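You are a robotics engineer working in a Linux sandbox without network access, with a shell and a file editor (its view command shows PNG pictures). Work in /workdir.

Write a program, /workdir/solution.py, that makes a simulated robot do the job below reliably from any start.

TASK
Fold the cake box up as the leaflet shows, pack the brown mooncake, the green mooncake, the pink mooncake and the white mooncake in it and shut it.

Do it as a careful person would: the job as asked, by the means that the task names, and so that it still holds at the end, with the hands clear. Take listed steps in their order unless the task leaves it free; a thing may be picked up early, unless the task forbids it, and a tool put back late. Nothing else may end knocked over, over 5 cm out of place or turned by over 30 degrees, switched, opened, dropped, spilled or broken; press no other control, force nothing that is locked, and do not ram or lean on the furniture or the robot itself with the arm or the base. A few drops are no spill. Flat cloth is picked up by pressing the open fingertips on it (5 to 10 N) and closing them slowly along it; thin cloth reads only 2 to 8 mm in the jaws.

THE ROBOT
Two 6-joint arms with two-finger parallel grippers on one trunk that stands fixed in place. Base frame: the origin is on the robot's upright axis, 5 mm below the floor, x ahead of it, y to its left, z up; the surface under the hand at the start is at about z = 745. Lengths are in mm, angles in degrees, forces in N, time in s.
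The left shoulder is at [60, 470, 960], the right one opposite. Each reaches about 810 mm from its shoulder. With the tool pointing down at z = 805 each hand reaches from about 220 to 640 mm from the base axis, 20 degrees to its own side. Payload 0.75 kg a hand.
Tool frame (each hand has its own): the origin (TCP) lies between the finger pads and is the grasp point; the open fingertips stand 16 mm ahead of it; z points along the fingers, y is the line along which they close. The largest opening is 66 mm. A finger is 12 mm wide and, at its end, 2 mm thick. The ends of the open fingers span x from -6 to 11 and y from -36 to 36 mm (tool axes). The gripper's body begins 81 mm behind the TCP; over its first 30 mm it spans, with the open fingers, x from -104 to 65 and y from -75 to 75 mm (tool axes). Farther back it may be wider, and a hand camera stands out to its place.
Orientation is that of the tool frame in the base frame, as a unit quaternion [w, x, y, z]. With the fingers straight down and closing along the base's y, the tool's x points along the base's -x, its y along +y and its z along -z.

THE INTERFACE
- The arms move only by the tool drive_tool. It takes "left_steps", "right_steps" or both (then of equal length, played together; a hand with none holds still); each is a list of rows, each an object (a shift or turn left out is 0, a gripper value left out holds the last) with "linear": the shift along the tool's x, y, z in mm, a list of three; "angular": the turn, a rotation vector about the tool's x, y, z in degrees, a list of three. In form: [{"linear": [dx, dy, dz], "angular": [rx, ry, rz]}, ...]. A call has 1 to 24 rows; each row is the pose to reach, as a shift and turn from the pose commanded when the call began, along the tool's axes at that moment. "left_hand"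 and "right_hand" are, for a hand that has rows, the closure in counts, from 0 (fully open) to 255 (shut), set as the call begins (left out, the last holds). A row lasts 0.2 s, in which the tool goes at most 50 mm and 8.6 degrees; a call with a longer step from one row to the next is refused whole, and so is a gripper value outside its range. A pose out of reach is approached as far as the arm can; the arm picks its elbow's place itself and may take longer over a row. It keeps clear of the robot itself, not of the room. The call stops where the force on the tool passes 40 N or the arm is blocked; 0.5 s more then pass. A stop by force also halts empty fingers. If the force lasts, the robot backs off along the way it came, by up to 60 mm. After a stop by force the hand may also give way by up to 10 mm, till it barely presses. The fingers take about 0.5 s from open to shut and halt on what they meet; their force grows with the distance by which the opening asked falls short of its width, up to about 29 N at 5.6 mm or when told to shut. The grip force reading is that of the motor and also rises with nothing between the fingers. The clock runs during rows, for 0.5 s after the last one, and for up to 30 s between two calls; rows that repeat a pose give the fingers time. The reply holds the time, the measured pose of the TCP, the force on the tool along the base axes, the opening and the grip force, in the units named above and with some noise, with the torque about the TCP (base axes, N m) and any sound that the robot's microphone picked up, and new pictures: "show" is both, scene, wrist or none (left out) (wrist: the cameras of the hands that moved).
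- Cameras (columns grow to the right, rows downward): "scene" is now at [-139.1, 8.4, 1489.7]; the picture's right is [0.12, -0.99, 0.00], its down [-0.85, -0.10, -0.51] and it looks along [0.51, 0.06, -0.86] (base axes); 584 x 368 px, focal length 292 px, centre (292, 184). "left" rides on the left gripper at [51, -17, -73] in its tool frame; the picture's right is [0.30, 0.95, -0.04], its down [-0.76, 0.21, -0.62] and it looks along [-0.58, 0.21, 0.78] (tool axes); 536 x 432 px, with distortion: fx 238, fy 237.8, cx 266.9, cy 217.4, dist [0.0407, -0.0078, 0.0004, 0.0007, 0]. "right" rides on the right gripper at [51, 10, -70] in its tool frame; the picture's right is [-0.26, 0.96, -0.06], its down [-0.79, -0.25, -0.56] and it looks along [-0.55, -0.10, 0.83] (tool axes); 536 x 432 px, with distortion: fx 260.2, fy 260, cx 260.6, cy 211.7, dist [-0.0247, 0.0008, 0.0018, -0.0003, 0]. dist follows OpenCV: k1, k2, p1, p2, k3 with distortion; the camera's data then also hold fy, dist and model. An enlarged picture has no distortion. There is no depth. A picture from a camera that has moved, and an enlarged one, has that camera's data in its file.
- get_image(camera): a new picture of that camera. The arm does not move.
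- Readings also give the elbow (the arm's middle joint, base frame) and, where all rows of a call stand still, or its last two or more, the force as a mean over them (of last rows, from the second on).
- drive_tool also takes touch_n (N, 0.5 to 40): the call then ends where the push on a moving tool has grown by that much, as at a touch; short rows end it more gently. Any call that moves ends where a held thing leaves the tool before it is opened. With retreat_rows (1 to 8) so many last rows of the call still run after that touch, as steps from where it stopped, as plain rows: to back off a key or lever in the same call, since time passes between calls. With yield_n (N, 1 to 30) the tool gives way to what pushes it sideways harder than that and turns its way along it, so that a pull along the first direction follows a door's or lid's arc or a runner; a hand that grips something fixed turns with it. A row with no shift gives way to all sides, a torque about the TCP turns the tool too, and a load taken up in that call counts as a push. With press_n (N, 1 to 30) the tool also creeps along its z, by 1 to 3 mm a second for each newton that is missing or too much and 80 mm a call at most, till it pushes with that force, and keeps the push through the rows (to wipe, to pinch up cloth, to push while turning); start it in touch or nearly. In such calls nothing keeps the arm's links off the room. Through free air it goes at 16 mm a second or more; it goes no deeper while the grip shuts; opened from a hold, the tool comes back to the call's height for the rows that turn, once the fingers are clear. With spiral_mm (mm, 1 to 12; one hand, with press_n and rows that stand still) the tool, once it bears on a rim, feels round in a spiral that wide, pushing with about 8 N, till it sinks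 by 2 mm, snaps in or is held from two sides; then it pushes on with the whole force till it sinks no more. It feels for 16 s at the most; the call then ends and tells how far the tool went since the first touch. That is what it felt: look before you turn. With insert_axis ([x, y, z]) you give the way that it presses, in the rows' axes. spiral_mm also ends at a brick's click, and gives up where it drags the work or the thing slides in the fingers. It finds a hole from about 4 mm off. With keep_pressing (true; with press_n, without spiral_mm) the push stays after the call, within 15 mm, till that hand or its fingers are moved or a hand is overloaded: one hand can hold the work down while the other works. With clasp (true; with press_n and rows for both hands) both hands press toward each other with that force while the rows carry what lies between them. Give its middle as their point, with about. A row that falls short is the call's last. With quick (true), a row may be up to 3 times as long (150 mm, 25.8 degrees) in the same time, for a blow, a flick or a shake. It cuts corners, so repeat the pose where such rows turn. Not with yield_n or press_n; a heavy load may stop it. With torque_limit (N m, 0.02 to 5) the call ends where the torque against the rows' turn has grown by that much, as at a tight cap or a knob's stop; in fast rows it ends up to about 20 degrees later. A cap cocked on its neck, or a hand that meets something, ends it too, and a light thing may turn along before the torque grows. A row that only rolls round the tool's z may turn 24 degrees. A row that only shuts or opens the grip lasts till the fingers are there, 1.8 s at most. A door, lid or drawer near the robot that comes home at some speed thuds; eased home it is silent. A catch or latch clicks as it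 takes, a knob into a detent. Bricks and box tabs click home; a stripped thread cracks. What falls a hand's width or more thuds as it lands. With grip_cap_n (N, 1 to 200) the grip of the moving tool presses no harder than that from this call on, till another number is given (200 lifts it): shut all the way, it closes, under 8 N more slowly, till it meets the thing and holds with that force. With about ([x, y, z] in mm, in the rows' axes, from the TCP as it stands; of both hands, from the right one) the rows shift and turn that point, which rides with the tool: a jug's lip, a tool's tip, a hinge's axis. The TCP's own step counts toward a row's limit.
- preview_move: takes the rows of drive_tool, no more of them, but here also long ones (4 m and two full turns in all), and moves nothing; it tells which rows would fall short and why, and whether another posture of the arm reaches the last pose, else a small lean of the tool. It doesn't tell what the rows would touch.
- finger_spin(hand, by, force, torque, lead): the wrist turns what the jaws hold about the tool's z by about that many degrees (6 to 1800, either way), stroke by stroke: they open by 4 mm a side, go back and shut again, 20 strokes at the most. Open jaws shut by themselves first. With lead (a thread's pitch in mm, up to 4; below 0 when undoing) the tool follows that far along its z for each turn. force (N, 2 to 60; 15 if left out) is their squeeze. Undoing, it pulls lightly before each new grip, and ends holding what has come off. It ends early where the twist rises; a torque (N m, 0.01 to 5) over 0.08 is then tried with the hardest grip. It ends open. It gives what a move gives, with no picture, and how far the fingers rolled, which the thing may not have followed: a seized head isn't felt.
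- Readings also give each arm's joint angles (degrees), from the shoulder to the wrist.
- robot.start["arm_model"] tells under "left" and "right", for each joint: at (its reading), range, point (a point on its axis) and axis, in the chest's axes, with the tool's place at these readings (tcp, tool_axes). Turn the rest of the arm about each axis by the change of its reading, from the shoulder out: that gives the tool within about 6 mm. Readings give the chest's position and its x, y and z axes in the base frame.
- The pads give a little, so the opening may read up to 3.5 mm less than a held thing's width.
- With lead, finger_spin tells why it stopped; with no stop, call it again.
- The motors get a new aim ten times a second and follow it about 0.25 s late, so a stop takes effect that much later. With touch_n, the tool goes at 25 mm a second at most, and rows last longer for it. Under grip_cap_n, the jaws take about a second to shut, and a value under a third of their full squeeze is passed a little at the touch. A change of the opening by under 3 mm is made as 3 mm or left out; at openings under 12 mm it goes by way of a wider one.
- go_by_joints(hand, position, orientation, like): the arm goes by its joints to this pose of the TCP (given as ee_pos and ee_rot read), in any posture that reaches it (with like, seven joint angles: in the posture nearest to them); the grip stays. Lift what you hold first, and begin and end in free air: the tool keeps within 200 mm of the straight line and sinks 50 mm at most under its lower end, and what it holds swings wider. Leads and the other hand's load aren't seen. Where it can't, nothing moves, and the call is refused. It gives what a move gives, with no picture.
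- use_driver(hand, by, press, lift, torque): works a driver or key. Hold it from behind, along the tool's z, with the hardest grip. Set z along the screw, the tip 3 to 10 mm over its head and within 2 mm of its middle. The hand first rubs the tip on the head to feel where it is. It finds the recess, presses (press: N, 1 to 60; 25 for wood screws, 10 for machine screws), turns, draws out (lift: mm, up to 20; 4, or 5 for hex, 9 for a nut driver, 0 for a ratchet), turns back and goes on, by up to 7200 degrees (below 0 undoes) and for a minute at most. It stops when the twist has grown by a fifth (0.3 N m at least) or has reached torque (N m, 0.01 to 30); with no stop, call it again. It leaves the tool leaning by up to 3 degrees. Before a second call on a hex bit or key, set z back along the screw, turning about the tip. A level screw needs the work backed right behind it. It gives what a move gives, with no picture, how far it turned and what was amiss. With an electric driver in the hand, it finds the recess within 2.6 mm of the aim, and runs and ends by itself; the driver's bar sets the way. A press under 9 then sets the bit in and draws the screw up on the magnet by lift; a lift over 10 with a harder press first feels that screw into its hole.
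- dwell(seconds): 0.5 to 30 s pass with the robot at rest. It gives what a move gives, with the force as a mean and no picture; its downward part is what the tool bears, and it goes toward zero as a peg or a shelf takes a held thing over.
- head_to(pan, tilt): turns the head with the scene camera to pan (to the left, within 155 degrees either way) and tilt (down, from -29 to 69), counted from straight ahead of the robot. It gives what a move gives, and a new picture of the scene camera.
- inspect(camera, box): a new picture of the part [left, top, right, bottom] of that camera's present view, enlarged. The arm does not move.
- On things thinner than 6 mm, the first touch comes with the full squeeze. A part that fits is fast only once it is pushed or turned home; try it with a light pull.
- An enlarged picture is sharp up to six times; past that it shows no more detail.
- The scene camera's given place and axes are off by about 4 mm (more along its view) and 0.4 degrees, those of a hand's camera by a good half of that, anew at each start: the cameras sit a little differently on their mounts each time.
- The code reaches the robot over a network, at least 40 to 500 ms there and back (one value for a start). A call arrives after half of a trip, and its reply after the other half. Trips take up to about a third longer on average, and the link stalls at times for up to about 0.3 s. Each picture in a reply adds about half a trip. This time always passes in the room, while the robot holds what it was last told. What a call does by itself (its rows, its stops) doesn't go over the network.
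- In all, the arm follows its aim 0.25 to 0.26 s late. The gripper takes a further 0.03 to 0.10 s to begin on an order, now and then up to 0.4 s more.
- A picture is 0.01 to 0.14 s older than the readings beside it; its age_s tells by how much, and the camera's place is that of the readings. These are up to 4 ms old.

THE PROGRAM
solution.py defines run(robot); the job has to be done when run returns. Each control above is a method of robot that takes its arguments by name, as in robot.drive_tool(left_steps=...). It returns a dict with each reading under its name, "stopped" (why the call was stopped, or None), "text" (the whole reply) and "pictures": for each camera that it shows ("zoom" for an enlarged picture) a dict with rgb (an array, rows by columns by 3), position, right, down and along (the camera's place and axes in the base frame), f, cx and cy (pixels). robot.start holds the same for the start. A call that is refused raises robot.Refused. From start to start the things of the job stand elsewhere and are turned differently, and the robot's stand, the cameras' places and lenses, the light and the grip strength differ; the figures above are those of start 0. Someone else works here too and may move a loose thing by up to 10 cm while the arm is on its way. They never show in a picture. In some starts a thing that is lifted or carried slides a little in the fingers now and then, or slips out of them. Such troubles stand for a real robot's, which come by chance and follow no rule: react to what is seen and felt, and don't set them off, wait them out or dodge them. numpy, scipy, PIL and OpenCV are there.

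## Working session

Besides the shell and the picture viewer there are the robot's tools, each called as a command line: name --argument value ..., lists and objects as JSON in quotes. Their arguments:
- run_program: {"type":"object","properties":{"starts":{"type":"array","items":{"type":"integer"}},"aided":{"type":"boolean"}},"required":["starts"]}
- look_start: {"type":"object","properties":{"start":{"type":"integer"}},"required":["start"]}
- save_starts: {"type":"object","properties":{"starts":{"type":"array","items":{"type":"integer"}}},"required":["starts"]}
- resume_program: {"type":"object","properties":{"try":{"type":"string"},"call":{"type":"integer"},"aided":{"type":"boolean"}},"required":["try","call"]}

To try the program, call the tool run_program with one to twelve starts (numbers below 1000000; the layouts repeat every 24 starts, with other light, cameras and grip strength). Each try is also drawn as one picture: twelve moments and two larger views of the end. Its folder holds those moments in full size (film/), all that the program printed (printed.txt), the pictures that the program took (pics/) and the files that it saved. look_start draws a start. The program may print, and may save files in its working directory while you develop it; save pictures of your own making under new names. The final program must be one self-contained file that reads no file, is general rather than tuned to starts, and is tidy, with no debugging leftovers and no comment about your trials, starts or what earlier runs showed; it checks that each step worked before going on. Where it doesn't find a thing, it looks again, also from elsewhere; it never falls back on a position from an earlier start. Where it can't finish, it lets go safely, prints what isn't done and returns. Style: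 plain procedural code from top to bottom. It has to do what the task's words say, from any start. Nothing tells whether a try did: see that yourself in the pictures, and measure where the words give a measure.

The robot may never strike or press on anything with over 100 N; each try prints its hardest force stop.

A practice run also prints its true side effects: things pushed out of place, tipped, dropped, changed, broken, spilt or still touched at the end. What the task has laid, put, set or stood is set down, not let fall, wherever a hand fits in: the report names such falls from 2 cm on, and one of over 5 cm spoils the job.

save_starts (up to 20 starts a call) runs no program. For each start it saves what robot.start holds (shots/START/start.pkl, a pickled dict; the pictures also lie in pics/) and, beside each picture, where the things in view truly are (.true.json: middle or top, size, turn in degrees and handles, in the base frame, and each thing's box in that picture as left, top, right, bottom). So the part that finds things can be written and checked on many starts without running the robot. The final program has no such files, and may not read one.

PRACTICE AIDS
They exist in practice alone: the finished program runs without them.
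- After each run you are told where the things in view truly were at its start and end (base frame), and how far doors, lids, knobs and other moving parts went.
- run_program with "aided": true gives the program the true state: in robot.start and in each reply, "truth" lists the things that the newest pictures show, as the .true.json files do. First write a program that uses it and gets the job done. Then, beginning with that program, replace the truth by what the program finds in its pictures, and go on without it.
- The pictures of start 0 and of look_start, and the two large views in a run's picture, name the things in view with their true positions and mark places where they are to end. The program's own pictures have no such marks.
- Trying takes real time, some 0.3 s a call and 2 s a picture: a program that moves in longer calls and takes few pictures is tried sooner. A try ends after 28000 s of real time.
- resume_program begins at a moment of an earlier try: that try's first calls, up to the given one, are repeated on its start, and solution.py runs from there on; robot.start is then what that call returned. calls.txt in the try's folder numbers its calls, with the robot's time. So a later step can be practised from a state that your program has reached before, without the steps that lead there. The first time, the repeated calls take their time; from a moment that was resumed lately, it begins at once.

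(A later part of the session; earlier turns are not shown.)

run_program --starts '[2406,4800,4801,4802,4803,4804,4805,4806,4807,4808,4809,4810]'

```text
start 2406: the program ran to its end; ended at 1952 s after 915 calls; force stops 0; side effects: none; picture: runs/087_start2406/film.png
truly, at the start (base frame, mm): cake box middle [398.0, 308.0, 741.0], turned 46.0 degrees; brown mooncake middle [321.0, -23.0, 753.0], turned -119.0 degrees; cake box inside top [397.0, 310.0, 742.0], turned 46.0 degrees; green mooncake middle [479.0, -309.0, 753.0], turned 41.0 degrees; pink mooncake middle [409.0, -289.0, 753.0], turned -88.0 degrees; white mooncake middle [467.0, -64.0, 753.0], turned 174.0 degrees; cake box left front ear middle [396.0, 157.0, 741.0], turned to -0.0 degrees (shut 90.0, open 0.0); cake box left side middle [321.0, 227.0, 741.0], turned to 0.0 degrees (shut 90.0, open 0.0); cake box front wall middle [473.0, 238.0, 741.0], turned to -0.0 degrees (shut 90.0, open 0.0); cake box wall top middle [494.0, 218.0, 741.0], turned to -0.0 degrees (shut 90.0, open 0.0); cake box inner wall middle [514.0, 198.0, 741.0], turned to -0.0 degrees (shut 90.0, open 0.0); cake box left back ear middle [248.0, 297.0, 741.0], turned to 0.0 degrees (shut 90.0, open 0.0); cake box right front ear middle [550.0, 319.0, 741.0], turned to -0.0 degrees (shut 90.0, open 0.0); cake box back wall middle [324.0, 379.0, 741.0], turned to -0.0 degrees (shut 90.0, open 0.0); cake box right side middle [476.0, 390.0, 741.0], turned to -0.0 degrees (shut 90.0, open 0.0); cake box right back ear middle [402.0, 460.0, 741.0], turned to 0.0 degrees (shut 90.0, open 0.0)
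truly, at the end (base frame, mm): cake box middle [380.0, -24.0, 741.0], turned 0.0 degrees; brown mooncake middle [414.0, 13.0, 756.0], turned -87.0 degrees; cake box inside top [380.0, -22.0, 742.0], turned 0.0 degrees; green mooncake middle [348.0, 10.0, 756.0], turned 110.0 degrees; pink mooncake middle [413.0, -50.0, 756.0], turned 28.0 degrees
truly, parts that move: cake box left front ear turns from 90 (shut) to 0 (open) degrees: -0 at the start, -20.7 to 148 on the way, 89.6 at the end; cake box left side turns from 90 (shut) to 0 (open) degrees: 0 at the start, 0 to 143.8 on the way, 89 at the end; cake box front wall turns from 90 (shut) to 0 (open) degrees: -0 at the start, -2.8 to 91.6 on the way, 89.5 at the end; cake box wall top turns from 90 (shut) to 0 (open) degrees: -0 at the start, -0.1 to 85.9 on the way, 83.1 at the end; cake box inner wall turns from 90 (shut) to 0 (open) degrees: -0 at the start, -0 to 123.3 on the way, 96 at the end; cake box left back ear turns from 90 (shut) to 0 (open) degrees: 0 at the start, -20.6 to 148.2 on the way, 90.2 at the end; cake box right front ear turns from 90 (shut) to 0 (open) degrees: -0 at the start, -10.1 to 147.9 on the way, 89.6 at the end; cake box back wall turns from 90 (shut) to 0 (open) degrees: -0 at the start, -1.7 to 90.5 on the way, 88 at the end
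The box is folded, packed and shut.

start 4800: the program ran to its end; ended at 1591 s after 780 calls; force stops 0; side effects: none; picture: runs/087_start4800/film.png
truly, at the start (base frame, mm): cake box middle [538.0, 267.0, 747.0], turned -20.0 degrees; brown mooncake middle [523.0, -210.0, 759.0], turned -67.0 degrees; cake box inside top [538.0, 269.0, 748.0], turned -20.0 degrees; green mooncake middle [382.0, 49.0, 759.0], turned -173.0 degrees; pink mooncake middle [393.0, -256.0, 759.0], turned -83.0 degrees; white mooncake middle [564.0, 18.0, 759.0], turned 136.0 degrees; cake box left front ear middle [397.0, 210.0, 747.0], turned to -0.0 degrees (shut 90.0, open 0.0); cake box left side middle [432.0, 306.0, 747.0], turned to -0.0 degrees (shut 90.0, open 0.0); cake box front wall middle [502.0, 171.0, 747.0], turned to -0.0 degrees (shut 90.0, open 0.0); cake box wall top middle [492.0, 144.0, 747.0], turned to -0.0 degrees (shut 90.0, open 0.0); cake box inner wall middle [483.0, 118.0, 747.0], turned to -0.0 degrees (shut 90.0, open 0.0); cake box left back ear middle [467.0, 401.0, 747.0], turned to 0.0 degrees (shut 90.0, open 0.0); cake box back wall middle [573.0, 363.0, 747.0], turned to -0.0 degrees (shut 90.0, open 0.0); cake box right front ear middle [607.0, 133.0, 747.0], turned to -0.0 degrees (shut 90.0, open 0.0); cake box right side middle [643.0, 229.0, 747.0], turned to -0.0 degrees (shut 90.0, open 0.0); cake box left lid wing middle [512.0, 492.0, 747.0], turned to 0.0 degrees (shut 90.0, open 0.0)
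truly, at the end (base frame, mm): cake box middle [438.0, -28.0, 747.0], turned -6.0 degrees
truly, parts that move: cake box left front ear turns from 90 (shut) to 0 (open) degrees: -0 at the start, -20.6 to 147.6 on the way, 89.6 at the end; cake box left side turns from 90 (shut) to 0 (open) degrees: -0 at the start, -0 to 143.6 on the way, 89.1 at the end; cake box front wall turns from 90 (shut) to 0 (open) degrees: -0 at the start, -5 to 91.8 on the way, 89.4 at the end; cake box wall top turns from 90 (shut) to 0 (open) degrees: -0 at the start, -0.3 to 86.9 on the way, 86.3 at the end; cake box inner wall turns from 90 (shut) to 0 (open) degrees: -0 at the start, -0 to 123.7 on the way, 92.9 at the end; cake box left back ear turns from 90 (shut) to 0 (open) degrees: 0 at the start, -20.6 to 148.4 on the way, 89.5 at the end; cake box back wall turns from 90 (shut) to 0 (open) degrees: -0 at the start, -2.2 to 90.5 on the way, 89.1 at the end; cake box right front ear turns from 90 (shut) to 0 (open) degrees: -0 at the start, -21.2 to 149.1 on the way, 89.6 at the end
The box is folded, packed and shut.

start 4801: the program ran to its end; ended at 1842 s after 867 calls; force stops 0; side effects: none; picture: runs/087_start4801/film.png
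truly, at the start (base frame, mm): cake box middle [415.0, 168.0, 746.0], turned -52.0 degrees; brown mooncake middle [429.0, -67.0, 757.0], turned 45.0 degrees; cake box inside top [416.0, 169.0, 748.0], turned -52.0 degrees; green mooncake middle [331.0, -234.0, 757.0], turned -106.0 degrees; pink mooncake middle [303.0, -58.0, 757.0], turned -11.0 degrees; white mooncake middle [554.0, -1.0, 757.0], turned 128.0 degrees; cake box inner wall middle [289.0, 70.0, 746.0], turned to -0.0 degrees (shut 90.0, open 0.0); cake box wall top middle [311.0, 88.0, 746.0], turned to -0.0 degrees (shut 90.0, open 0.0); cake box front wall middle [334.0, 105.0, 746.0], turned to -0.0 degrees (shut 90.0, open 0.0); cake box left front ear middle [265.0, 194.0, 746.0], turned to -0.0 degrees (shut 90.0, open 0.0); cake box right front ear middle [402.0, 17.0, 746.0], turned to -0.0 degrees (shut 90.0, open 0.0); cake box left side middle [346.0, 257.0, 746.0], turned to -0.0 degrees (shut 90.0, open 0.0); cake box right side middle [484.0, 79.0, 746.0], turned to -0.0 degrees (shut 90.0, open 0.0); cake box back wall middle [496.0, 231.0, 746.0], turned to -0.0 degrees (shut 90.0, open 0.0); cake box left back ear middle [427.0, 319.0, 746.0], turned to 0.0 degrees (shut 90.0, open 0.0); cake box right back ear middle [564.0, 142.0, 746.0], turned to 0.0 degrees (shut 90.0, open 0.0)
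truly, at the end (base frame, mm): cake box middle [384.0, -29.0, 746.0], turned -3.0 degrees
truly, parts that move: cake box inner wall turns from 90 (shut) to 0 (open) degrees: -0 at the start, -0 to 119.9 on the way, 94.6 at the end; cake box wall top turns from 90 (shut) to 0 (open) degrees: -0 at the start, -0.1 to 87.2 on the way, 84.6 at the end; cake box front wall turns from 90 (shut) to 0 (open) degrees: -0 at the start, -2.6 to 91.2 on the way, 89.5 at the end; cake box left front ear turns from 90 (shut) to 0 (open) degrees: -0 at the start, -44.5 to 147.5 on the way, 89.6 at the end; cake box right front ear turns from 90 (shut) to 0 (open) degrees: -0 at the start, -22.5 to 147.9 on the way, 89.6 at the end; cake box left side turns from 90 (shut) to 0 (open) degrees: -0 at the start, -0 to 150.9 on the way, 89 at the end; cake box right side turns from 90 (shut) to 0 (open) degrees: -0 at the start, -0 to 144.5 on the way, 89.5 at the end; cake box back wall turns from 90 (shut) to 0 (open) degrees: -0 at the start, -2.1 to 90.5 on the way, 87.6 at the end
The box is folded, packed and shut.

start 4802: the program ran to its end; ended at 1870 s after 860 calls; force stops 0; side effects: none; picture: runs/087_start4802/film.png
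truly, at the start (base frame, mm): cake box middle [381.0, 364.0, 745.0], turned -17.0 degrees; brown mooncake middle [579.0, 55.0, 758.0], turned -123.0 degrees; cake box inside top [382.0, 366.0, 747.0], turned -17.0 degrees; green mooncake middle [510.0, 165.0, 758.0], turned -58.0 degrees; pink mooncake middle [605.0, -133.0, 758.0], turned 92.0 degrees; white mooncake middle [420.0, 26.0, 758.0], turned 105.0 degrees; cake box front wall middle [352.0, 266.0, 745.0], turned to -0.0 degrees (shut 90.0, open 0.0); cake box wall top middle [343.0, 239.0, 745.0], turned to -0.0 degrees (shut 90.0, open 0.0); cake box right side middle [489.0, 332.0, 745.0], turned to -0.0 degrees (shut 90.0, open 0.0); cake box right front ear middle [459.0, 234.0, 745.0], turned to -0.0 degrees (shut 90.0, open 0.0); cake box inner wall middle [335.0, 211.0, 745.0], turned to -0.0 degrees (shut 90.0, open 0.0); cake box left side middle [274.0, 397.0, 745.0], turned to -0.0 degrees (shut 90.0, open 0.0); cake box left front ear middle [244.0, 298.0, 745.0], turned to -0.0 degrees (shut 90.0, open 0.0); cake box back wall middle [411.0, 462.0, 745.0], turned to -0.0 degrees (shut 90.0, open 0.0); cake box right back ear middle [518.0, 429.0, 745.0], turned to 0.0 degrees (shut 90.0, open 0.0); cake box left back ear middle [303.0, 494.0, 745.0], turned to 0.0 degrees (shut 90.0, open 0.0)
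truly, at the end (base frame, mm): cake box middle [379.0, -31.0, 745.0], turned -4.0 degrees
truly, parts that move: cake box front wall turns from 90 (shut) to 0 (open) degrees: -0 at the start, -2.4 to 93 on the way, 89.4 at the end; cake box wall top turns from 90 (shut) to 0 (open) degrees: -0 at the start, -0.2 to 91.6 on the way, 90.7 at the end; cake box right side turns from 90 (shut) to 0 (open) degrees: -0 at the start, -0 to 139.7 on the way, 89.4 at the end; cake box right front ear turns from 90 (shut) to 0 (open) degrees: -0 at the start, -10.6 to 147.9 on the way, 89.6 at the end; cake box inner wall turns from 90 (shut) to 0 (open) degrees: -0 at the start, -0 to 109.6 on the way, 88.5 at the end; cake box left side turns from 90 (shut) to 0 (open) degrees: -0 at the start, -0 to 144.1 on the way, 89.4 at the end; cake box left front ear turns from 90 (shut) to 0 (open) degrees: -0 at the start, -21.7 to 147.7 on the way, 89.6 at the end; cake box back wall turns from 90 (shut) to 0 (open) degrees: -0 at the start, -1.8 to 90.5 on the way, 88.3 at the end
The box is folded, packed and shut.

start 4803: the program ran to its end; ended at 1818 s after 873 calls; force stops 0; side effects: none; picture: runs/087_start4803/film.png
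truly, at the start (base frame, mm): cake box middle [385.0, 264.0, 747.0], turned 44.0 degrees; brown mooncake middle [541.0, -91.0, 758.0], turned -8.0 degrees; cake box inside top [383.0, 265.0, 749.0], turned 44.0 degrees; green mooncake middle [366.0, -144.0, 758.0], turned 115.0 degrees; pink mooncake middle [420.0, -7.0, 758.0], turned -58.0 degrees; white mooncake middle [510.0, -311.0, 758.0], turned -84.0 degrees; cake box left front ear middle [375.0, 112.0, 747.0], turned to -0.0 degrees (shut 90.0, open 0.0); cake box left side middle [304.0, 186.0, 747.0], turned to 0.0 degrees (shut 90.0, open 0.0); cake box front wall middle [455.0, 190.0, 747.0], turned to -0.0 degrees (shut 90.0, open 0.0); cake box wall top middle [475.0, 169.0, 747.0], turned to -0.0 degrees (shut 90.0, open 0.0); cake box inner wall middle [495.0, 149.0, 747.0], turned to -0.0 degrees (shut 90.0, open 0.0); cake box left back ear middle [233.0, 260.0, 747.0], turned to 0.0 degrees (shut 90.0, open 0.0); cake box back wall middle [314.0, 338.0, 747.0], turned to -0.0 degrees (shut 90.0, open 0.0); cake box right front ear middle [536.0, 267.0, 747.0], turned to -0.0 degrees (shut 90.0, open 0.0); cake box right side middle [466.0, 342.0, 747.0], turned to -0.0 degrees (shut 90.0, open 0.0); cake box right back ear middle [395.0, 415.0, 747.0], turned to 0.0 degrees (shut 90.0, open 0.0)
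truly, at the end (base frame, mm): cake box middle [377.0, -29.0, 747.0], turned -4.0 degrees; brown mooncake middle [412.0, 8.0, 761.0], turned 53.0 degrees; cake box inside top [377.0, -27.0, 749.0], turned -4.0 degrees; green mooncake middle [345.0, 13.0, 761.0], turned -94.0 degrees
truly, parts that move: cake box left front ear turns from 90 (shut) to 0 (open) degrees: -0 at the start, -27.7 to 148.1 on the way, 89.6 at the end; cake box left side turns from 90 (shut) to 0 (open) degrees: 0 at the start, 0 to 146.3 on the way, 89.2 at the end; cake box front wall turns from 90 (shut) to 0 (open) degrees: -0 at the start, -4.1 to 92 on the way, 89.4 at the end; cake box wall top turns from 90 (shut) to 0 (open) degrees: -0 at the start, -0.1 to 89.1 on the way, 87.8 at the end; cake box inner wall turns from 90 (shut) to 0 (open) degrees: -0 at the start, -0 to 112.8 on the way, 91.4 at the end; cake box left back ear turns from 90 (shut) to 0 (open) degrees: 0 at the start, -27.7 to 148.4 on the way, 89.5 at the end; cake box back wall turns from 90 (shut) to 0 (open) degrees: -0 at the start, -1.7 to 90.5 on the way, 88.5 at the end; cake box right front ear turns from 90 (shut) to 0 (open) degrees: -0 at the start, -8.7 to 149 on the way, 89.6 at the end
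The box is folded, packed and shut.

start 4804: the program ran to its end; ended at 1688 s after 821 calls; force stops 0; side effects: none; picture: runs/087_start4804/film.png
truly, at the start (base frame, mm): cake box middle [496.0, 279.0, 735.0], turned 14.0 degrees; brown mooncake middle [583.0, -253.0, 745.0], turned -13.0 degrees; cake box inside top [495.0, 281.0, 736.0], turned 14.0 degrees; green mooncake middle [481.0, 5.0, 745.0], turned 24.0 degrees; pink mooncake middle [360.0, -32.0, 745.0], turned -58.0 degrees; white mooncake middle [425.0, -121.0, 745.0], turned -47.0 degrees; cake box left side middle [387.0, 252.0, 735.0], turned to -0.0 degrees (shut 90.0, open 0.0); cake box left front ear middle [412.0, 153.0, 735.0], turned to -0.0 degrees (shut 90.0, open 0.0); cake box left back ear middle [362.0, 351.0, 735.0], turned to 0.0 degrees (shut 90.0, open 0.0); cake box front wall middle [521.0, 180.0, 735.0], turned to -0.0 degrees (shut 90.0, open 0.0); cake box wall top middle [528.0, 152.0, 735.0], turned to -0.0 degrees (shut 90.0, open 0.0); cake box inner wall middle [535.0, 124.0, 735.0], turned to -0.0 degrees (shut 90.0, open 0.0); cake box back wall middle [471.0, 378.0, 735.0], turned to -0.0 degrees (shut 90.0, open 0.0); cake box left lid wing middle [348.0, 451.0, 735.0], turned to 0.0 degrees (shut 90.0, open 0.0); cake box right side middle [605.0, 307.0, 735.0], turned to -0.0 degrees (shut 90.0, open 0.0); cake box right front ear middle [629.0, 207.0, 735.0], turned to -0.0 degrees (shut 90.0, open 0.0)
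truly, at the end (base frame, mm): cake box middle [379.0, -26.0, 735.0], turned -2.0 degrees; cake box inside top [379.0, -24.0, 736.0], turned -2.0 degrees
truly, parts that move: cake box left side turns from 90 (shut) to 0 (open) degrees: -0 at the start, -0 to 142.6 on the way, 89.1 at the end; cake box left front ear turns from 90 (shut) to 0 (open) degrees: -0 at the start, -17.6 to 148 on the way, 89.6 at the end; cake box left back ear turns from 90 (shut) to 0 (open) degrees: 0 at the start, -17.6 to 148.4 on the way, 90 at the end; cake box front wall turns from 90 (shut) to 0 (open) degrees: -0 at the start, -4.5 to 92.2 on the way, 89.4 at the end; cake box wall top turns from 90 (shut) to 0 (open) degrees: -0 at the start, -0.1 to 86.9 on the way, 85.3 at the end; cake box inner wall turns from 90 (shut) to 0 (open) degrees: -0 at the start, -0 to 115.1 on the way, 93.9 at the end; cake box back wall turns from 90 (shut) to 0 (open) degrees: -0 at the start, -2.3 to 90.5 on the way, 88.2 at the end; cake box left lid wing turns from 90 (shut) to 0 (open) degrees: 0 at the start, 0 to 151.7 on the way, 87.9 at the end
The box is folded, packed and shut.

start 4805: the program ran to its end; ended at 1589 s after 814 calls; force stops 0; side effects: none; picture: runs/087_start4805/film.png
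truly, at the start (base frame, mm): cake box middle [491.0, 219.0, 748.0], turned 15.0 degrees; brown mooncake middle [327.0, -81.0, 759.0], turned 70.0 degrees; cake box inside top [491.0, 221.0, 749.0], turned 15.0 degrees; green mooncake middle [458.0, -128.0, 759.0], turned 52.0 degrees; pink mooncake middle [326.0, -142.0, 759.0], turned 121.0 degrees; white mooncake middle [308.0, 86.0, 759.0], turned -141.0 degrees; cake box back wall middle [464.0, 318.0, 748.0], turned to -0.0 degrees (shut 90.0, open 0.0); cake box left back ear middle [356.0, 288.0, 748.0], turned to 0.0 degrees (shut 90.0, open 0.0); cake box left front ear middle [410.0, 91.0, 748.0], turned to -0.0 degrees (shut 90.0, open 0.0); cake box left side middle [383.0, 190.0, 748.0], turned to -0.0 degrees (shut 90.0, open 0.0); cake box left lid wing middle [340.0, 388.0, 748.0], turned to 0.0 degrees (shut 90.0, open 0.0); cake box lid middle [439.0, 412.0, 748.0], turned to 0.0 degrees (shut 90.0, open 0.0); cake box right back ear middle [572.0, 347.0, 748.0], turned to 0.0 degrees (shut 90.0, open 0.0); cake box inner wall middle [533.0, 65.0, 748.0], turned to -0.0 degrees (shut 90.0, open 0.0); cake box right side middle [599.0, 249.0, 748.0], turned to -0.0 degrees (shut 90.0, open 0.0); cake box right lid wing middle [536.0, 441.0, 748.0], turned to 0.0 degrees (shut 90.0, open 0.0)
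truly, at the end (base frame, mm): cake box middle [380.0, -35.0, 748.0], turned -5.0 degrees
truly, parts that move: cake box back wall turns from 90 (shut) to 0 (open) degrees: -0 at the start, -2.8 to 90.6 on the way, 87.6 at the end; cake box left back ear turns from 90 (shut) to 0 (open) degrees: 0 at the start, -17 to 148.7 on the way, 89.7 at the end; cake box left front ear turns from 90 (shut) to 0 (open) degrees: -0 at the start, -17.1 to 147.7 on the way, 89.6 at the end; cake box left side turns from 90 (shut) to 0 (open) degrees: -0 at the start, -0 to 142.4 on the way, 89.4 at the end; cake box left lid wing turns from 90 (shut) to 0 (open) degrees: 0 at the start, 0 to 152.6 on the way, 87.9 at the end; cake box lid turns from 90 (shut) to 0 (open) degrees: 0 at the start, -0.7 to 93.5 on the way, 93.5 at the end; cake box right back ear turns from 90 (shut) to 0 (open) degrees: 0 at the start, -18.4 to 148.4 on the way, 90.5 at the end; cake box inner wall turns from 90 (shut) to 0 (open) degrees: -0 at the start, -0 to 127.4 on the way, 97.6 at the end
The box is folded, packed and shut.

start 4806: the program ran to its end; ended at 1702 s after 821 calls; force stops 0; side effects: none; picture: runs/087_start4806/film.png
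truly, at the start (base frame, mm): cake box middle [398.0, 308.0, 741.0], turned 46.0 degrees; brown mooncake middle [321.0, -23.0, 753.0], turned -119.0 degrees; cake box inside top [397.0, 310.0, 742.0], turned 46.0 degrees; green mooncake middle [479.0, -309.0, 753.0], turned 41.0 degrees; pink mooncake middle [409.0, -289.0, 753.0], turned -88.0 degrees; white mooncake middle [467.0, -64.0, 753.0], turned 174.0 degrees; cake box left front ear middle [396.0, 157.0, 741.0], turned to -0.0 degrees (shut 90.0, open 0.0); cake box left side middle [321.0, 227.0, 741.0], turned to 0.0 degrees (shut 90.0, open 0.0); cake box left back ear middle [248.0, 297.0, 741.0], turned to 0.0 degrees (shut 90.0, open 0.0); cake box front wall middle [473.0, 238.0, 741.0], turned to -0.0 degrees (shut 90.0, open 0.0); cake box wall top middle [494.0, 218.0, 741.0], turned to -0.0 degrees (shut 90.0, open 0.0); cake box inner wall middle [514.0, 198.0, 741.0], turned to -0.0 degrees (shut 90.0, open 0.0); cake box back wall middle [324.0, 379.0, 741.0], turned to -0.0 degrees (shut 90.0, open 0.0); cake box left lid wing middle [182.0, 374.0, 741.0], turned to 0.0 degrees (shut 90.0, open 0.0)
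truly, at the end (base frame, mm): cake box middle [372.0, -29.0, 741.0], turned -2.0 degrees
truly, parts that move: cake box left front ear turns from 90 (shut) to 0 (open) degrees: -0 at the start, -22.3 to 148.1 on the way, 89.6 at the end; cake box left side turns from 90 (shut) to 0 (open) degrees: 0 at the start, 0 to 144.4 on the way, 89 at the end; cake box left back ear turns from 90 (shut) to 0 (open) degrees: 0 at the start, -22.3 to 148.1 on the way, 89.8 at the end; cake box front wall turns from 90 (shut) to 0 (open) degrees: -0 at the start, -2.9 to 92.3 on the way, 89.5 at the end; cake box wall top turns from 90 (shut) to 0 (open) degrees: -0 at the start, -0.1 to 84.4 on the way, 82.6 at the end; cake box inner wall turns from 90 (shut) to 0 (open) degrees: -0 at the start, -0 to 119.7 on the way, 96.5 at the end; cake box back wall turns from 90 (shut) to 0 (open) degrees: -0 at the start, -1.8 to 90.5 on the way, 88.8 at the end; cake box left lid wing turns from 90 (shut) to 0 (open) degrees: 0 at the start, 0 to 152.3 on the way, 87.9 at the end
The box is folded, packed and shut.

start 4807: the program ran to its end; ended at 1759 s after 806 calls; force stops 0; side effects: none; picture: runs/087_start4807/film.png
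truly, at the start (base frame, mm): cake box middle [493.0, 294.0, 745.0], turned 28.0 degrees; brown mooncake middle [417.0, -125.0, 755.0], turned 61.0 degrees; cake box inside top [492.0, 295.0, 746.0], turned 28.0 degrees; green mooncake middle [530.0, -41.0, 755.0], turned 18.0 degrees; pink mooncake middle [342.0, -7.0, 755.0], turned 8.0 degrees; white mooncake middle [416.0, 55.0, 755.0], turned 8.0 degrees; cake box left side middle [394.0, 242.0, 745.0], turned to -0.0 degrees (shut 90.0, open 0.0); cake box left back ear middle [347.0, 332.0, 745.0], turned to 0.0 degrees (shut 90.0, open 0.0); cake box back wall middle [446.0, 385.0, 745.0], turned to -0.0 degrees (shut 90.0, open 0.0); cake box left front ear middle [441.0, 151.0, 745.0], turned to -0.0 degrees (shut 90.0, open 0.0); cake box left lid wing middle [310.0, 426.0, 745.0], turned to 0.0 degrees (shut 90.0, open 0.0); cake box front wall middle [541.0, 203.0, 745.0], turned to -0.0 degrees (shut 90.0, open 0.0); cake box lid middle [401.0, 470.0, 745.0], turned to 0.0 degrees (shut 90.0, open 0.0); cake box wall top middle [554.0, 178.0, 745.0], turned to -0.0 degrees (shut 90.0, open 0.0); cake box right side middle [593.0, 346.0, 745.0], turned to -0.0 degrees (shut 90.0, open 0.0); cake box right back ear middle [545.0, 436.0, 745.0], turned to 0.0 degrees (shut 90.0, open 0.0)
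truly, at the end (base frame, mm): cake box middle [378.0, -25.0, 745.0], turned -1.0 degrees; cake box inside top [378.0, -23.0, 746.0], turned -1.0 degrees; green mooncake middle [345.0, 18.0, 758.0], turned 95.0 degrees
truly, parts that move: cake box left side turns from 90 (shut) to 0 (open) degrees: -0 at the start, -0 to 143.9 on the way, 88.9 at the end; cake box left back ear turns from 90 (shut) to 0 (open) degrees: 0 at the start, -21.1 to 148.3 on the way, 89.5 at the end; cake box back wall turns from 90 (shut) to 0 (open) degrees: -0 at the start, -1.9 to 90.5 on the way, 87.7 at the end; cake box left front ear turns from 90 (shut) to 0 (open) degrees: -0 at the start, -21.1 to 147.9 on the way, 89.6 at the end; cake box left lid wing turns from 90 (shut) to 0 (open) degrees: 0 at the start, 0 to 150.9 on the way, 87.9 at the end; cake box front wall turns from 90 (shut) to 0 (open) degrees: -0 at the start, -3.3 to 92.4 on the way, 89.5 at the end; cake box lid turns from 90 (shut) to 0 (open) degrees: 0 at the start, 0 to 93.4 on the way, 93.4 at the end; cake box wall top turns from 90 (shut) to 0 (open) degrees: -0 at the start, -0.1 to 86.2 on the way, 83.6 at the end
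The box is folded, packed and shut.

start 4808: the program ran to its end; ended at 1548 s after 829 calls; force stops 0; side effects: none; picture: runs/087_start4808/film.png
truly, at the start (base frame, mm): cake box middle [490.0, 354.0, 737.0], turned 23.0 degrees; brown mooncake middle [445.0, 134.0, 748.0], turned 106.0 degrees; cake box inside top [489.0, 355.0, 738.0], turned 23.0 degrees; green mooncake middle [389.0, 42.0, 748.0], turned -179.0 degrees; pink mooncake middle [512.0, 0.0, 748.0], turned 134.0 degrees; white mooncake middle [312.0, 213.0, 748.0], turned 155.0 degrees; cake box left back ear middle [347.0, 405.0, 737.0], turned to 0.0 degrees (shut 90.0, open 0.0); cake box left side middle [386.0, 311.0, 737.0], turned to -0.0 degrees (shut 90.0, open 0.0); cake box left lid wing middle [318.0, 502.0, 737.0], turned to 0.0 degrees (shut 90.0, open 0.0); cake box back wall middle [450.0, 448.0, 737.0], turned to -0.0 degrees (shut 90.0, open 0.0); cake box lid middle [413.0, 538.0, 737.0], turned to 0.0 degrees (shut 90.0, open 0.0); cake box left front ear middle [426.0, 216.0, 737.0], turned to -0.0 degrees (shut 90.0, open 0.0); cake box lid flap middle [378.0, 623.0, 737.0], turned to 0.0 degrees (shut 90.0, open 0.0); cake box front wall middle [529.0, 259.0, 737.0], turned to -0.0 degrees (shut 90.0, open 0.0); cake box right back ear middle [554.0, 491.0, 737.0], turned to 0.0 degrees (shut 90.0, open 0.0); cake box wall top middle [540.0, 233.0, 737.0], turned to -0.0 degrees (shut 90.0, open 0.0)
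truly, at the end (base frame, mm): cake box middle [375.0, -29.0, 737.0], turned -3.0 degrees
truly, parts that move: cake box left back ear turns from 90 (shut) to 0 (open) degrees: 0 at the start, -21.4 to 148.6 on the way, 89.5 at the end; cake box left side turns from 90 (shut) to 0 (open) degrees: -0 at the start, -0 to 144.1 on the way, 89.1 at the end; cake box left lid wing turns from 90 (shut) to 0 (open) degrees: 0 at the start, 0 to 154.8 on the way, 88.5 at the end; cake box back wall turns from 90 (shut) to 0 (open) degrees: -0 at the start, -3.3 to 90.5 on the way, 87.9 at the end; cake box lid turns from 90 (shut) to 0 (open) degrees: 0 at the start, -0.1 to 93.6 on the way, 93.6 at the end; cake box left front ear turns from 90 (shut) to 0 (open) degrees: -0 at the start, -21.4 to 148 on the way, 89.6 at the end; cake box lid flap turns from 90 (shut) to 0 (open) degrees: 0 at the start, 0 to 108.7 on the way, 86.2 at the end; cake box front wall turns from 90 (shut) to 0 (open) degrees: -0 at the start, -2.1 to 91.7 on the way, 89.4 at the end
The box is folded, packed and shut.

start 4809: the program ran to its end; ended at 1962 s after 910 calls; force stops 0; side effects: none; picture: runs/087_start4809/film.png
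truly, at the start (base frame, mm): cake box middle [428.0, 171.0, 737.0], turned 41.0 degrees; brown mooncake middle [642.0, -82.0, 748.0], turned 98.0 degrees; cake box inside top [427.0, 172.0, 739.0], turned 41.0 degrees; green mooncake middle [296.0, -74.0, 748.0], turned 47.0 degrees; pink mooncake middle [396.0, -180.0, 748.0], turned 100.0 degrees; white mooncake middle [465.0, -273.0, 748.0], turned -97.0 degrees; cake box left side middle [344.0, 97.0, 737.0], turned to 0.0 degrees (shut 90.0, open 0.0); cake box left front ear middle [412.0, 20.0, 737.0], turned to -0.0 degrees (shut 90.0, open 0.0); cake box left back ear middle [277.0, 173.0, 737.0], turned to 0.0 degrees (shut 90.0, open 0.0); cake box front wall middle [496.0, 94.0, 737.0], turned to -0.0 degrees (shut 90.0, open 0.0); cake box back wall middle [360.0, 248.0, 737.0], turned to -0.0 degrees (shut 90.0, open 0.0); cake box wall top middle [515.0, 73.0, 737.0], turned to -0.0 degrees (shut 90.0, open 0.0); cake box inner wall middle [534.0, 52.0, 737.0], turned to -0.0 degrees (shut 90.0, open 0.0); cake box left lid wing middle [218.0, 256.0, 737.0], turned to 0.0 degrees (shut 90.0, open 0.0); cake box right side middle [512.0, 245.0, 737.0], turned to -0.0 degrees (shut 90.0, open 0.0); cake box lid middle [296.0, 320.0, 737.0], turned to -0.0 degrees (shut 90.0, open 0.0)
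truly, at the end (base frame, mm): cake box middle [372.0, -30.0, 737.0], turned -4.0 degrees
truly, parts that move: cake box left side turns from 90 (shut) to 0 (open) degrees: 0 at the start, 0 to 143.1 on the way, 88.8 at the end; cake box left front ear turns from 90 (shut) to 0 (open) degrees: -0 at the start, -18.9 to 147.7 on the way, 89.6 at the end; cake box left back ear turns from 90 (shut) to 0 (open) degrees: 0 at the start, -18.8 to 148.3 on the way, 89.5 at the end; cake box front wall turns from 90 (shut) to 0 (open) degrees: -0 at the start, -2.7 to 91.9 on the way, 89.5 at the end; cake box back wall turns from 90 (shut) to 0 (open) degrees: -0 at the start, -2.3 to 90.5 on the way, 87.6 at the end; cake box wall top turns from 90 (shut) to 0 (open) degrees: -0 at the start, -0.1 to 82.6 on the way, 79.8 at the end; cake box inner wall turns from 90 (shut) to 0 (open) degrees: -0 at the start, -0 to 123.5 on the way, 99.3 at the end; cake box left lid wing turns from 90 (shut) to 0 (open) degrees: 0 at the start, 0 to 152.8 on the way, 88.4 at the end
The box is folded, packed and shut.

start 4810: the program ran to its end; ended at 1758 s after 786 calls; force stops 1, the hardest at 45 N; side effects: none; picture: runs/087_start4810/film.png
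truly, at the start (base frame, mm): cake box middle [355.0, 234.0, 743.0], turned 9.0 degrees; brown mooncake middle [397.0, -174.0, 755.0], turned 35.0 degrees; cake box inside top [354.0, 236.0, 744.0], turned 9.0 degrees; green mooncake middle [455.0, -39.0, 755.0], turned 93.0 degrees; pink mooncake middle [501.0, 11.0, 755.0], turned -102.0 degrees; white mooncake middle [336.0, 18.0, 755.0], turned 82.0 degrees; cake box inner wall middle [379.0, 76.0, 743.0], turned to -0.0 degrees (shut 90.0, open 0.0); cake box wall top middle [375.0, 104.0, 743.0], turned to -0.0 degrees (shut 90.0, open 0.0); cake box left front ear middle [260.0, 115.0, 743.0], turned to -0.0 degrees (shut 90.0, open 0.0); cake box front wall middle [371.0, 133.0, 743.0], turned to -0.0 degrees (shut 90.0, open 0.0); cake box back wall middle [339.0, 335.0, 743.0], turned to 0.0 degrees (shut 90.0, open 0.0); cake box left side middle [244.0, 217.0, 743.0], turned to -0.0 degrees (shut 90.0, open 0.0); cake box right side middle [466.0, 251.0, 743.0], turned to -0.0 degrees (shut 90.0, open 0.0); cake box right front ear middle [481.0, 150.0, 743.0], turned to -0.0 degrees (shut 90.0, open 0.0); cake box left back ear middle [228.0, 317.0, 743.0], turned to 0.0 degrees (shut 90.0, open 0.0); cake box right back ear middle [450.0, 352.0, 743.0], turned to 0.0 degrees (shut 90.0, open 0.0)
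truly, at the end (base frame, mm): cake box middle [384.0, -30.0, 743.0], turned -4.0 degrees; brown mooncake middle [420.0, 6.0, 758.0], turned 52.0 degrees; cake box inside top [384.0, -28.0, 744.0], turned -4.0 degrees; green mooncake middle [354.0, 10.0, 758.0], turned 82.0 degrees; white mooncake middle [350.0, -48.0, 758.0], turned -172.0 degrees
truly, parts that move: cake box inner wall turns from 90 (shut) to 0 (open) degrees: -0 at the start, -0 to 111.3 on the way, 87.7 at the end; cake box wall top turns from 90 (shut) to 0 (open) degrees: -0 at the start, -0.1 to 93.6 on the way, 91.6 at the end; cake box left front ear turns from 90 (shut) to 0 (open) degrees: -0 at the start, -23.7 to 147.8 on the way, 89.6 at the end; cake box front wall turns from 90 (shut) to 0 (open) degrees: -0 at the start, -2.3 to 92.7 on the way, 89.4 at the end; cake box back wall turns from 90 (shut) to 0 (open) degrees: 0 at the start, -2.6 to 90.5 on the way, 87.6 at the end; cake box left side turns from 90 (shut) to 0 (open) degrees: -0 at the start, -0 to 144.9 on the way, 89.6 at the end; cake box right side turns from 90 (shut) to 0 (open) degrees: -0 at the start, -0 to 140 on the way, 89.6 at the end; cake box right front ear turns from 90 (shut) to 0 (open) degrees: -0 at the start, -11.3 to 147.3 on the way, 89.6 at the end
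The box is folded, packed and shut.
```

```bash
cd /workdir && cat tools/ends.py && python3 tools/ends.py 87; grep -n -i "stop" runs/087_start4810/calls.txt | cut -c1-200 | head; ls runs/087_start4810; head -3 runs/087_start4810/calls.txt
```

```text
"""ends.py RUN: for each try, the last survey picture before the lid and the last picture"""
import sys,glob,cv2,numpy as np
ims=[]
for d in sorted(glob.glob(f'/workdir/runs/{int(sys.argv[1]):03d}_start*')):
    z=sorted(glob.glob(d+'/pics/*_zoom.png'),key=lambda f:int(f.split('/')[-1].split('_')[0]))
    pair=[cv2.resize(cv2.imread(f),(365,230),interpolation=cv2.INTER_AREA) for f in (z[-5],z[-1])]
    cv2.putText(pair[0],d.split('start')[1],(5,20),0,.7,(255,255,0),2)
    ims.append(np.hstack(pair))
ims+=[ims[0]*0]*(len(ims)%2)
cv2.imwrite('/tmp/a.png',np.vstack([np.hstack(ims[i:i+2]) for i in range(0,len(ims),2)]))
calls.txt
film
film.png
pics
printed.txt
solution.py
1 2.1 s go_by_joints
2 4.6 s go_by_joints
3 6.2 s head_to
```

View /tmp/a.png

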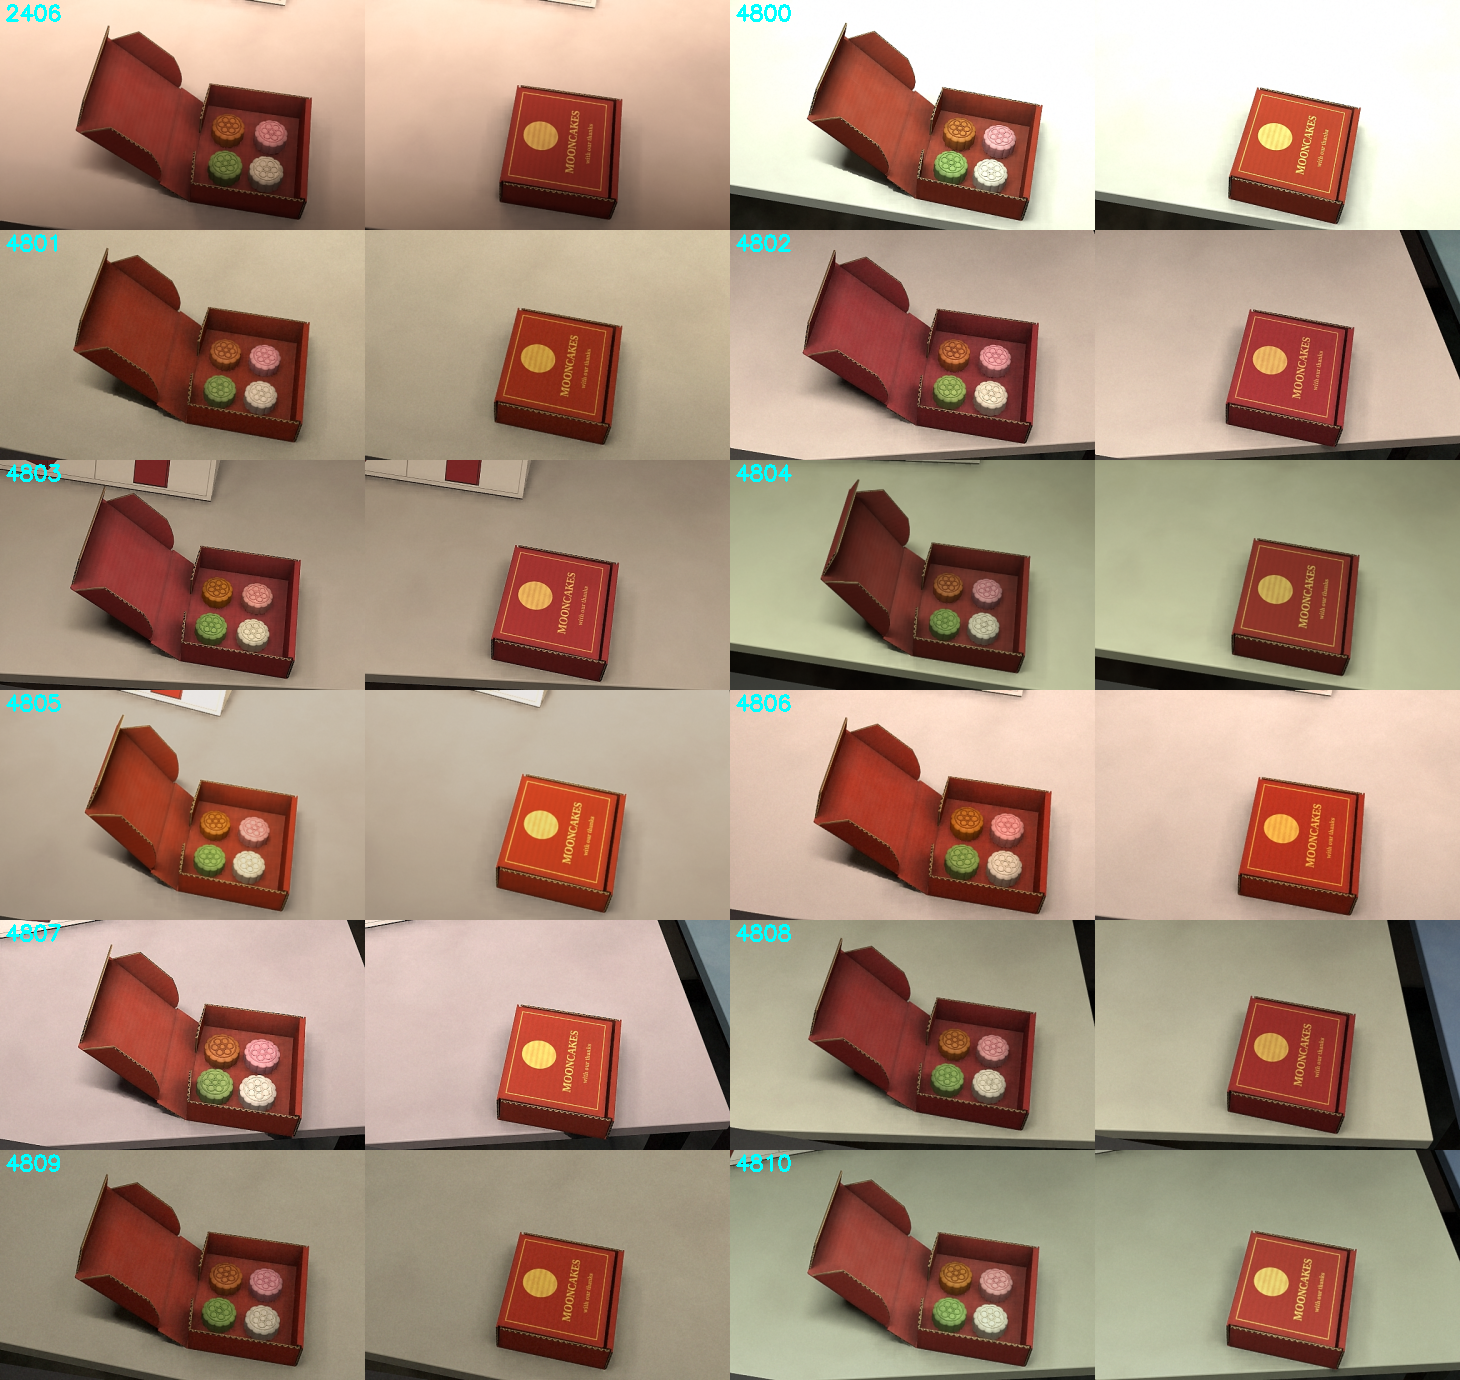

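```bash
cd /workdir && cat tools/seq.py; python3 tools/seq.py 87 4810 | cut -c1-3500; cut -d' ' -f4- runs/087_start4810/calls.txt | sort | uniq -c | sort -rn | head; cat runs/087_start4810/printed.txt; ls runs/087_start4810/film
```

```text
"""seq.py RUN START [FROM]: compressed call sequence and picture names"""
import itertools,sys,glob,os
d=f'/workdir/runs/{int(sys.argv[1]):03d}_start{sys.argv[2]}'
a=int(sys.argv[3]) if len(sys.argv)>3 else 0
L=[l.split() for l in open(d+'/calls.txt') if l[0].isdigit()]
print(' '.join(f"{'G' if k=='get_image' else k[0] if k!='dwell' else 'w'}{len(g)}"+(f"@{g[0][0]}" if k=='inspect' else '') for k,g in ((k,list(g)) for k,g in itertools.groupby([l for l in L if int(l[0])>=a],key=lambda l:l[3]))))
P=sorted((int(os.path.basename(p).split('_')[0]),os.path.basename(p).split('_')[1][0]) for p in glob.glob(d+'/pics/*.png'))
print(' '.join(f'{n}{c}' for n,c in P if n>=a))
g2 h1 i1@4 d12 g1 d12 g1 i7@31 d11 g1 i3@50 d11 g1 i3@65 d12 g1 i3@81 d11 g1 i3@96 d14 g1 d2 g1 i2@117 d13 g1 d13 g1 i1@147 d33 g1 d1 g1 i1@184 d22 g1 i1@208 d26 g1 d1 g1 i1@238 d23 g1 i1@263 g1 i3@265 d14 g1 d2 g1 i2@286 d14 g1 d2 g1 i1@306 d13 g1 i1@321 d9 g1 i1@332 d2 g1 d13 g1 i1@350 d9 g1 i1@361 d2 g1 i3@365 d13 g1 i1@382 d14 g1 i1@398 d18 g1 i1@418 d20 g1 d2 i1@442 d26 g2 d15 g1 d1 g1 d1 g1 i4@491 d27 g1 d1 g1 i1@525 d22 g1 i1@549 d13 g1 i1@564 d30 g1 i1@596 d22 g1 i1@620 d29 g1 d1 g1 i1@653 d6 g1 d2 g1 i1@664 d11 i1@676 d4 w1 d4 g1 d2 g1 i4@690 d11 g1 i3@706 d11 g1 i3@721 d11 g1 i3@736 d11 g1 i3@751 d9 i1@763 d17 g1 d2 g1 w1 i1@786
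0l 0r 0s 3s 4z 5l 7l 8l 9l 11l 12l 14l 15l 17l 18l 20l 24r 26r 27r 29r 30r 32r 33r 34r 36r 37r 39r 43z 44z 46z 47z 48z 49z 51z 54r 68z 69z 70z 73r 86z 87z 88z 91r 105z 106z 107z 109r 122z 123z 124z 146z 147z 148l 149l 151l 152l 153l 154l 155l 157l 158l 159l 160l 165r 166r 167r 168r 169r 171r 172r 173r 174r 175r 176r 177r 181z 221z 247z 279z 306z 308z 309z 310z 330z 331z 351z 367z 379z 398z 410z 414z 415z 416z 432z 448z 469z 494z 545z 546z 547z 548z 580z 605z 620z 653z 678z 712z 723z 735z 750z 751z 752z 753z 755r 767z 768z 769z 771r 782z 783z 784z 786r 797z 798z 799z 801r 813z 814z 815z 825z 849z
    653 drive_tool
     74 inspect
     56 go_by_joints
      2 dwell
      1 head_to
The box is folded, packed and shut.
00_0s.png
01_58s.png
02_103s.png
03_165s.png
04_276s.png
05_427s.png
06_597s.png
07_828s.png
08_1027s.png
09_1270s.png
10_1483s.png
11_1758s.png
```

View /workdir/runs/087_start4810/film.png

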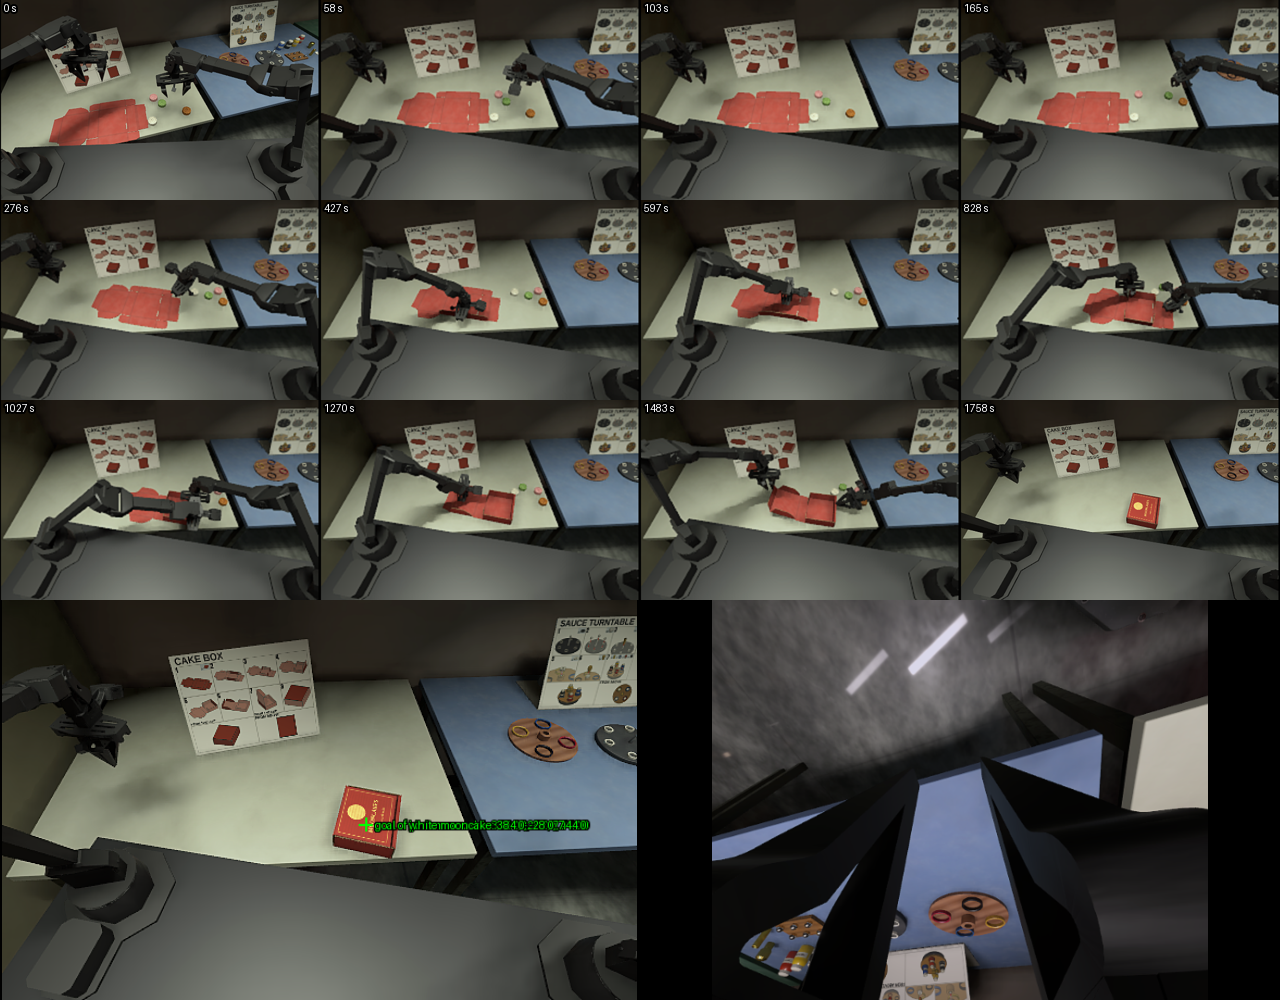

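```bash
cd /workdir && cmp solution.py dev/final_087.py && sed -n '440,492p' runs/087_start4810/calls.txt | awk '{printf "%s:%s%s ", $1,$2,substr($4,1,1)}'
```

```text
440:1004.6d 441:1010.4d 442:1010.7i 443:1015.3d 444:1016.8d 445:1018.5d 446:1019.8d 447:1021.4d 448:1022.9d 449:1024.8d 450:1027.5d 451:1028.9d 452:1031.2d 453:1032.9d 454:1034.5d 455:1037.1d 456:1038.2d 457:1040.4d 458:1041.6d 459:1042.8d 460:1044.7d 461:1046.2d 462:1048.2d 463:1050.9d 464:1052.4d 465:1054.8d 466:1056.2d 467:1057.8d 468:1060.5d 469:1061.8g 470:1063.4g 471:1064.5d 472:1066.3d 473:1067.3d 474:1069.2d 475:1070.9d 476:1073.2d 477:1075.9d 478:1077.3d 479:1079.7d 480:1081.2d 481:1083.5d 482:1085.7d 483:1087.2d 484:1089.5d 485:1093.4d 486:1094.5g 487:1096.3d 488:1097.4g 489:1101.6d 490:1102.8g 491:1103.1i 492:1104.8i 
```

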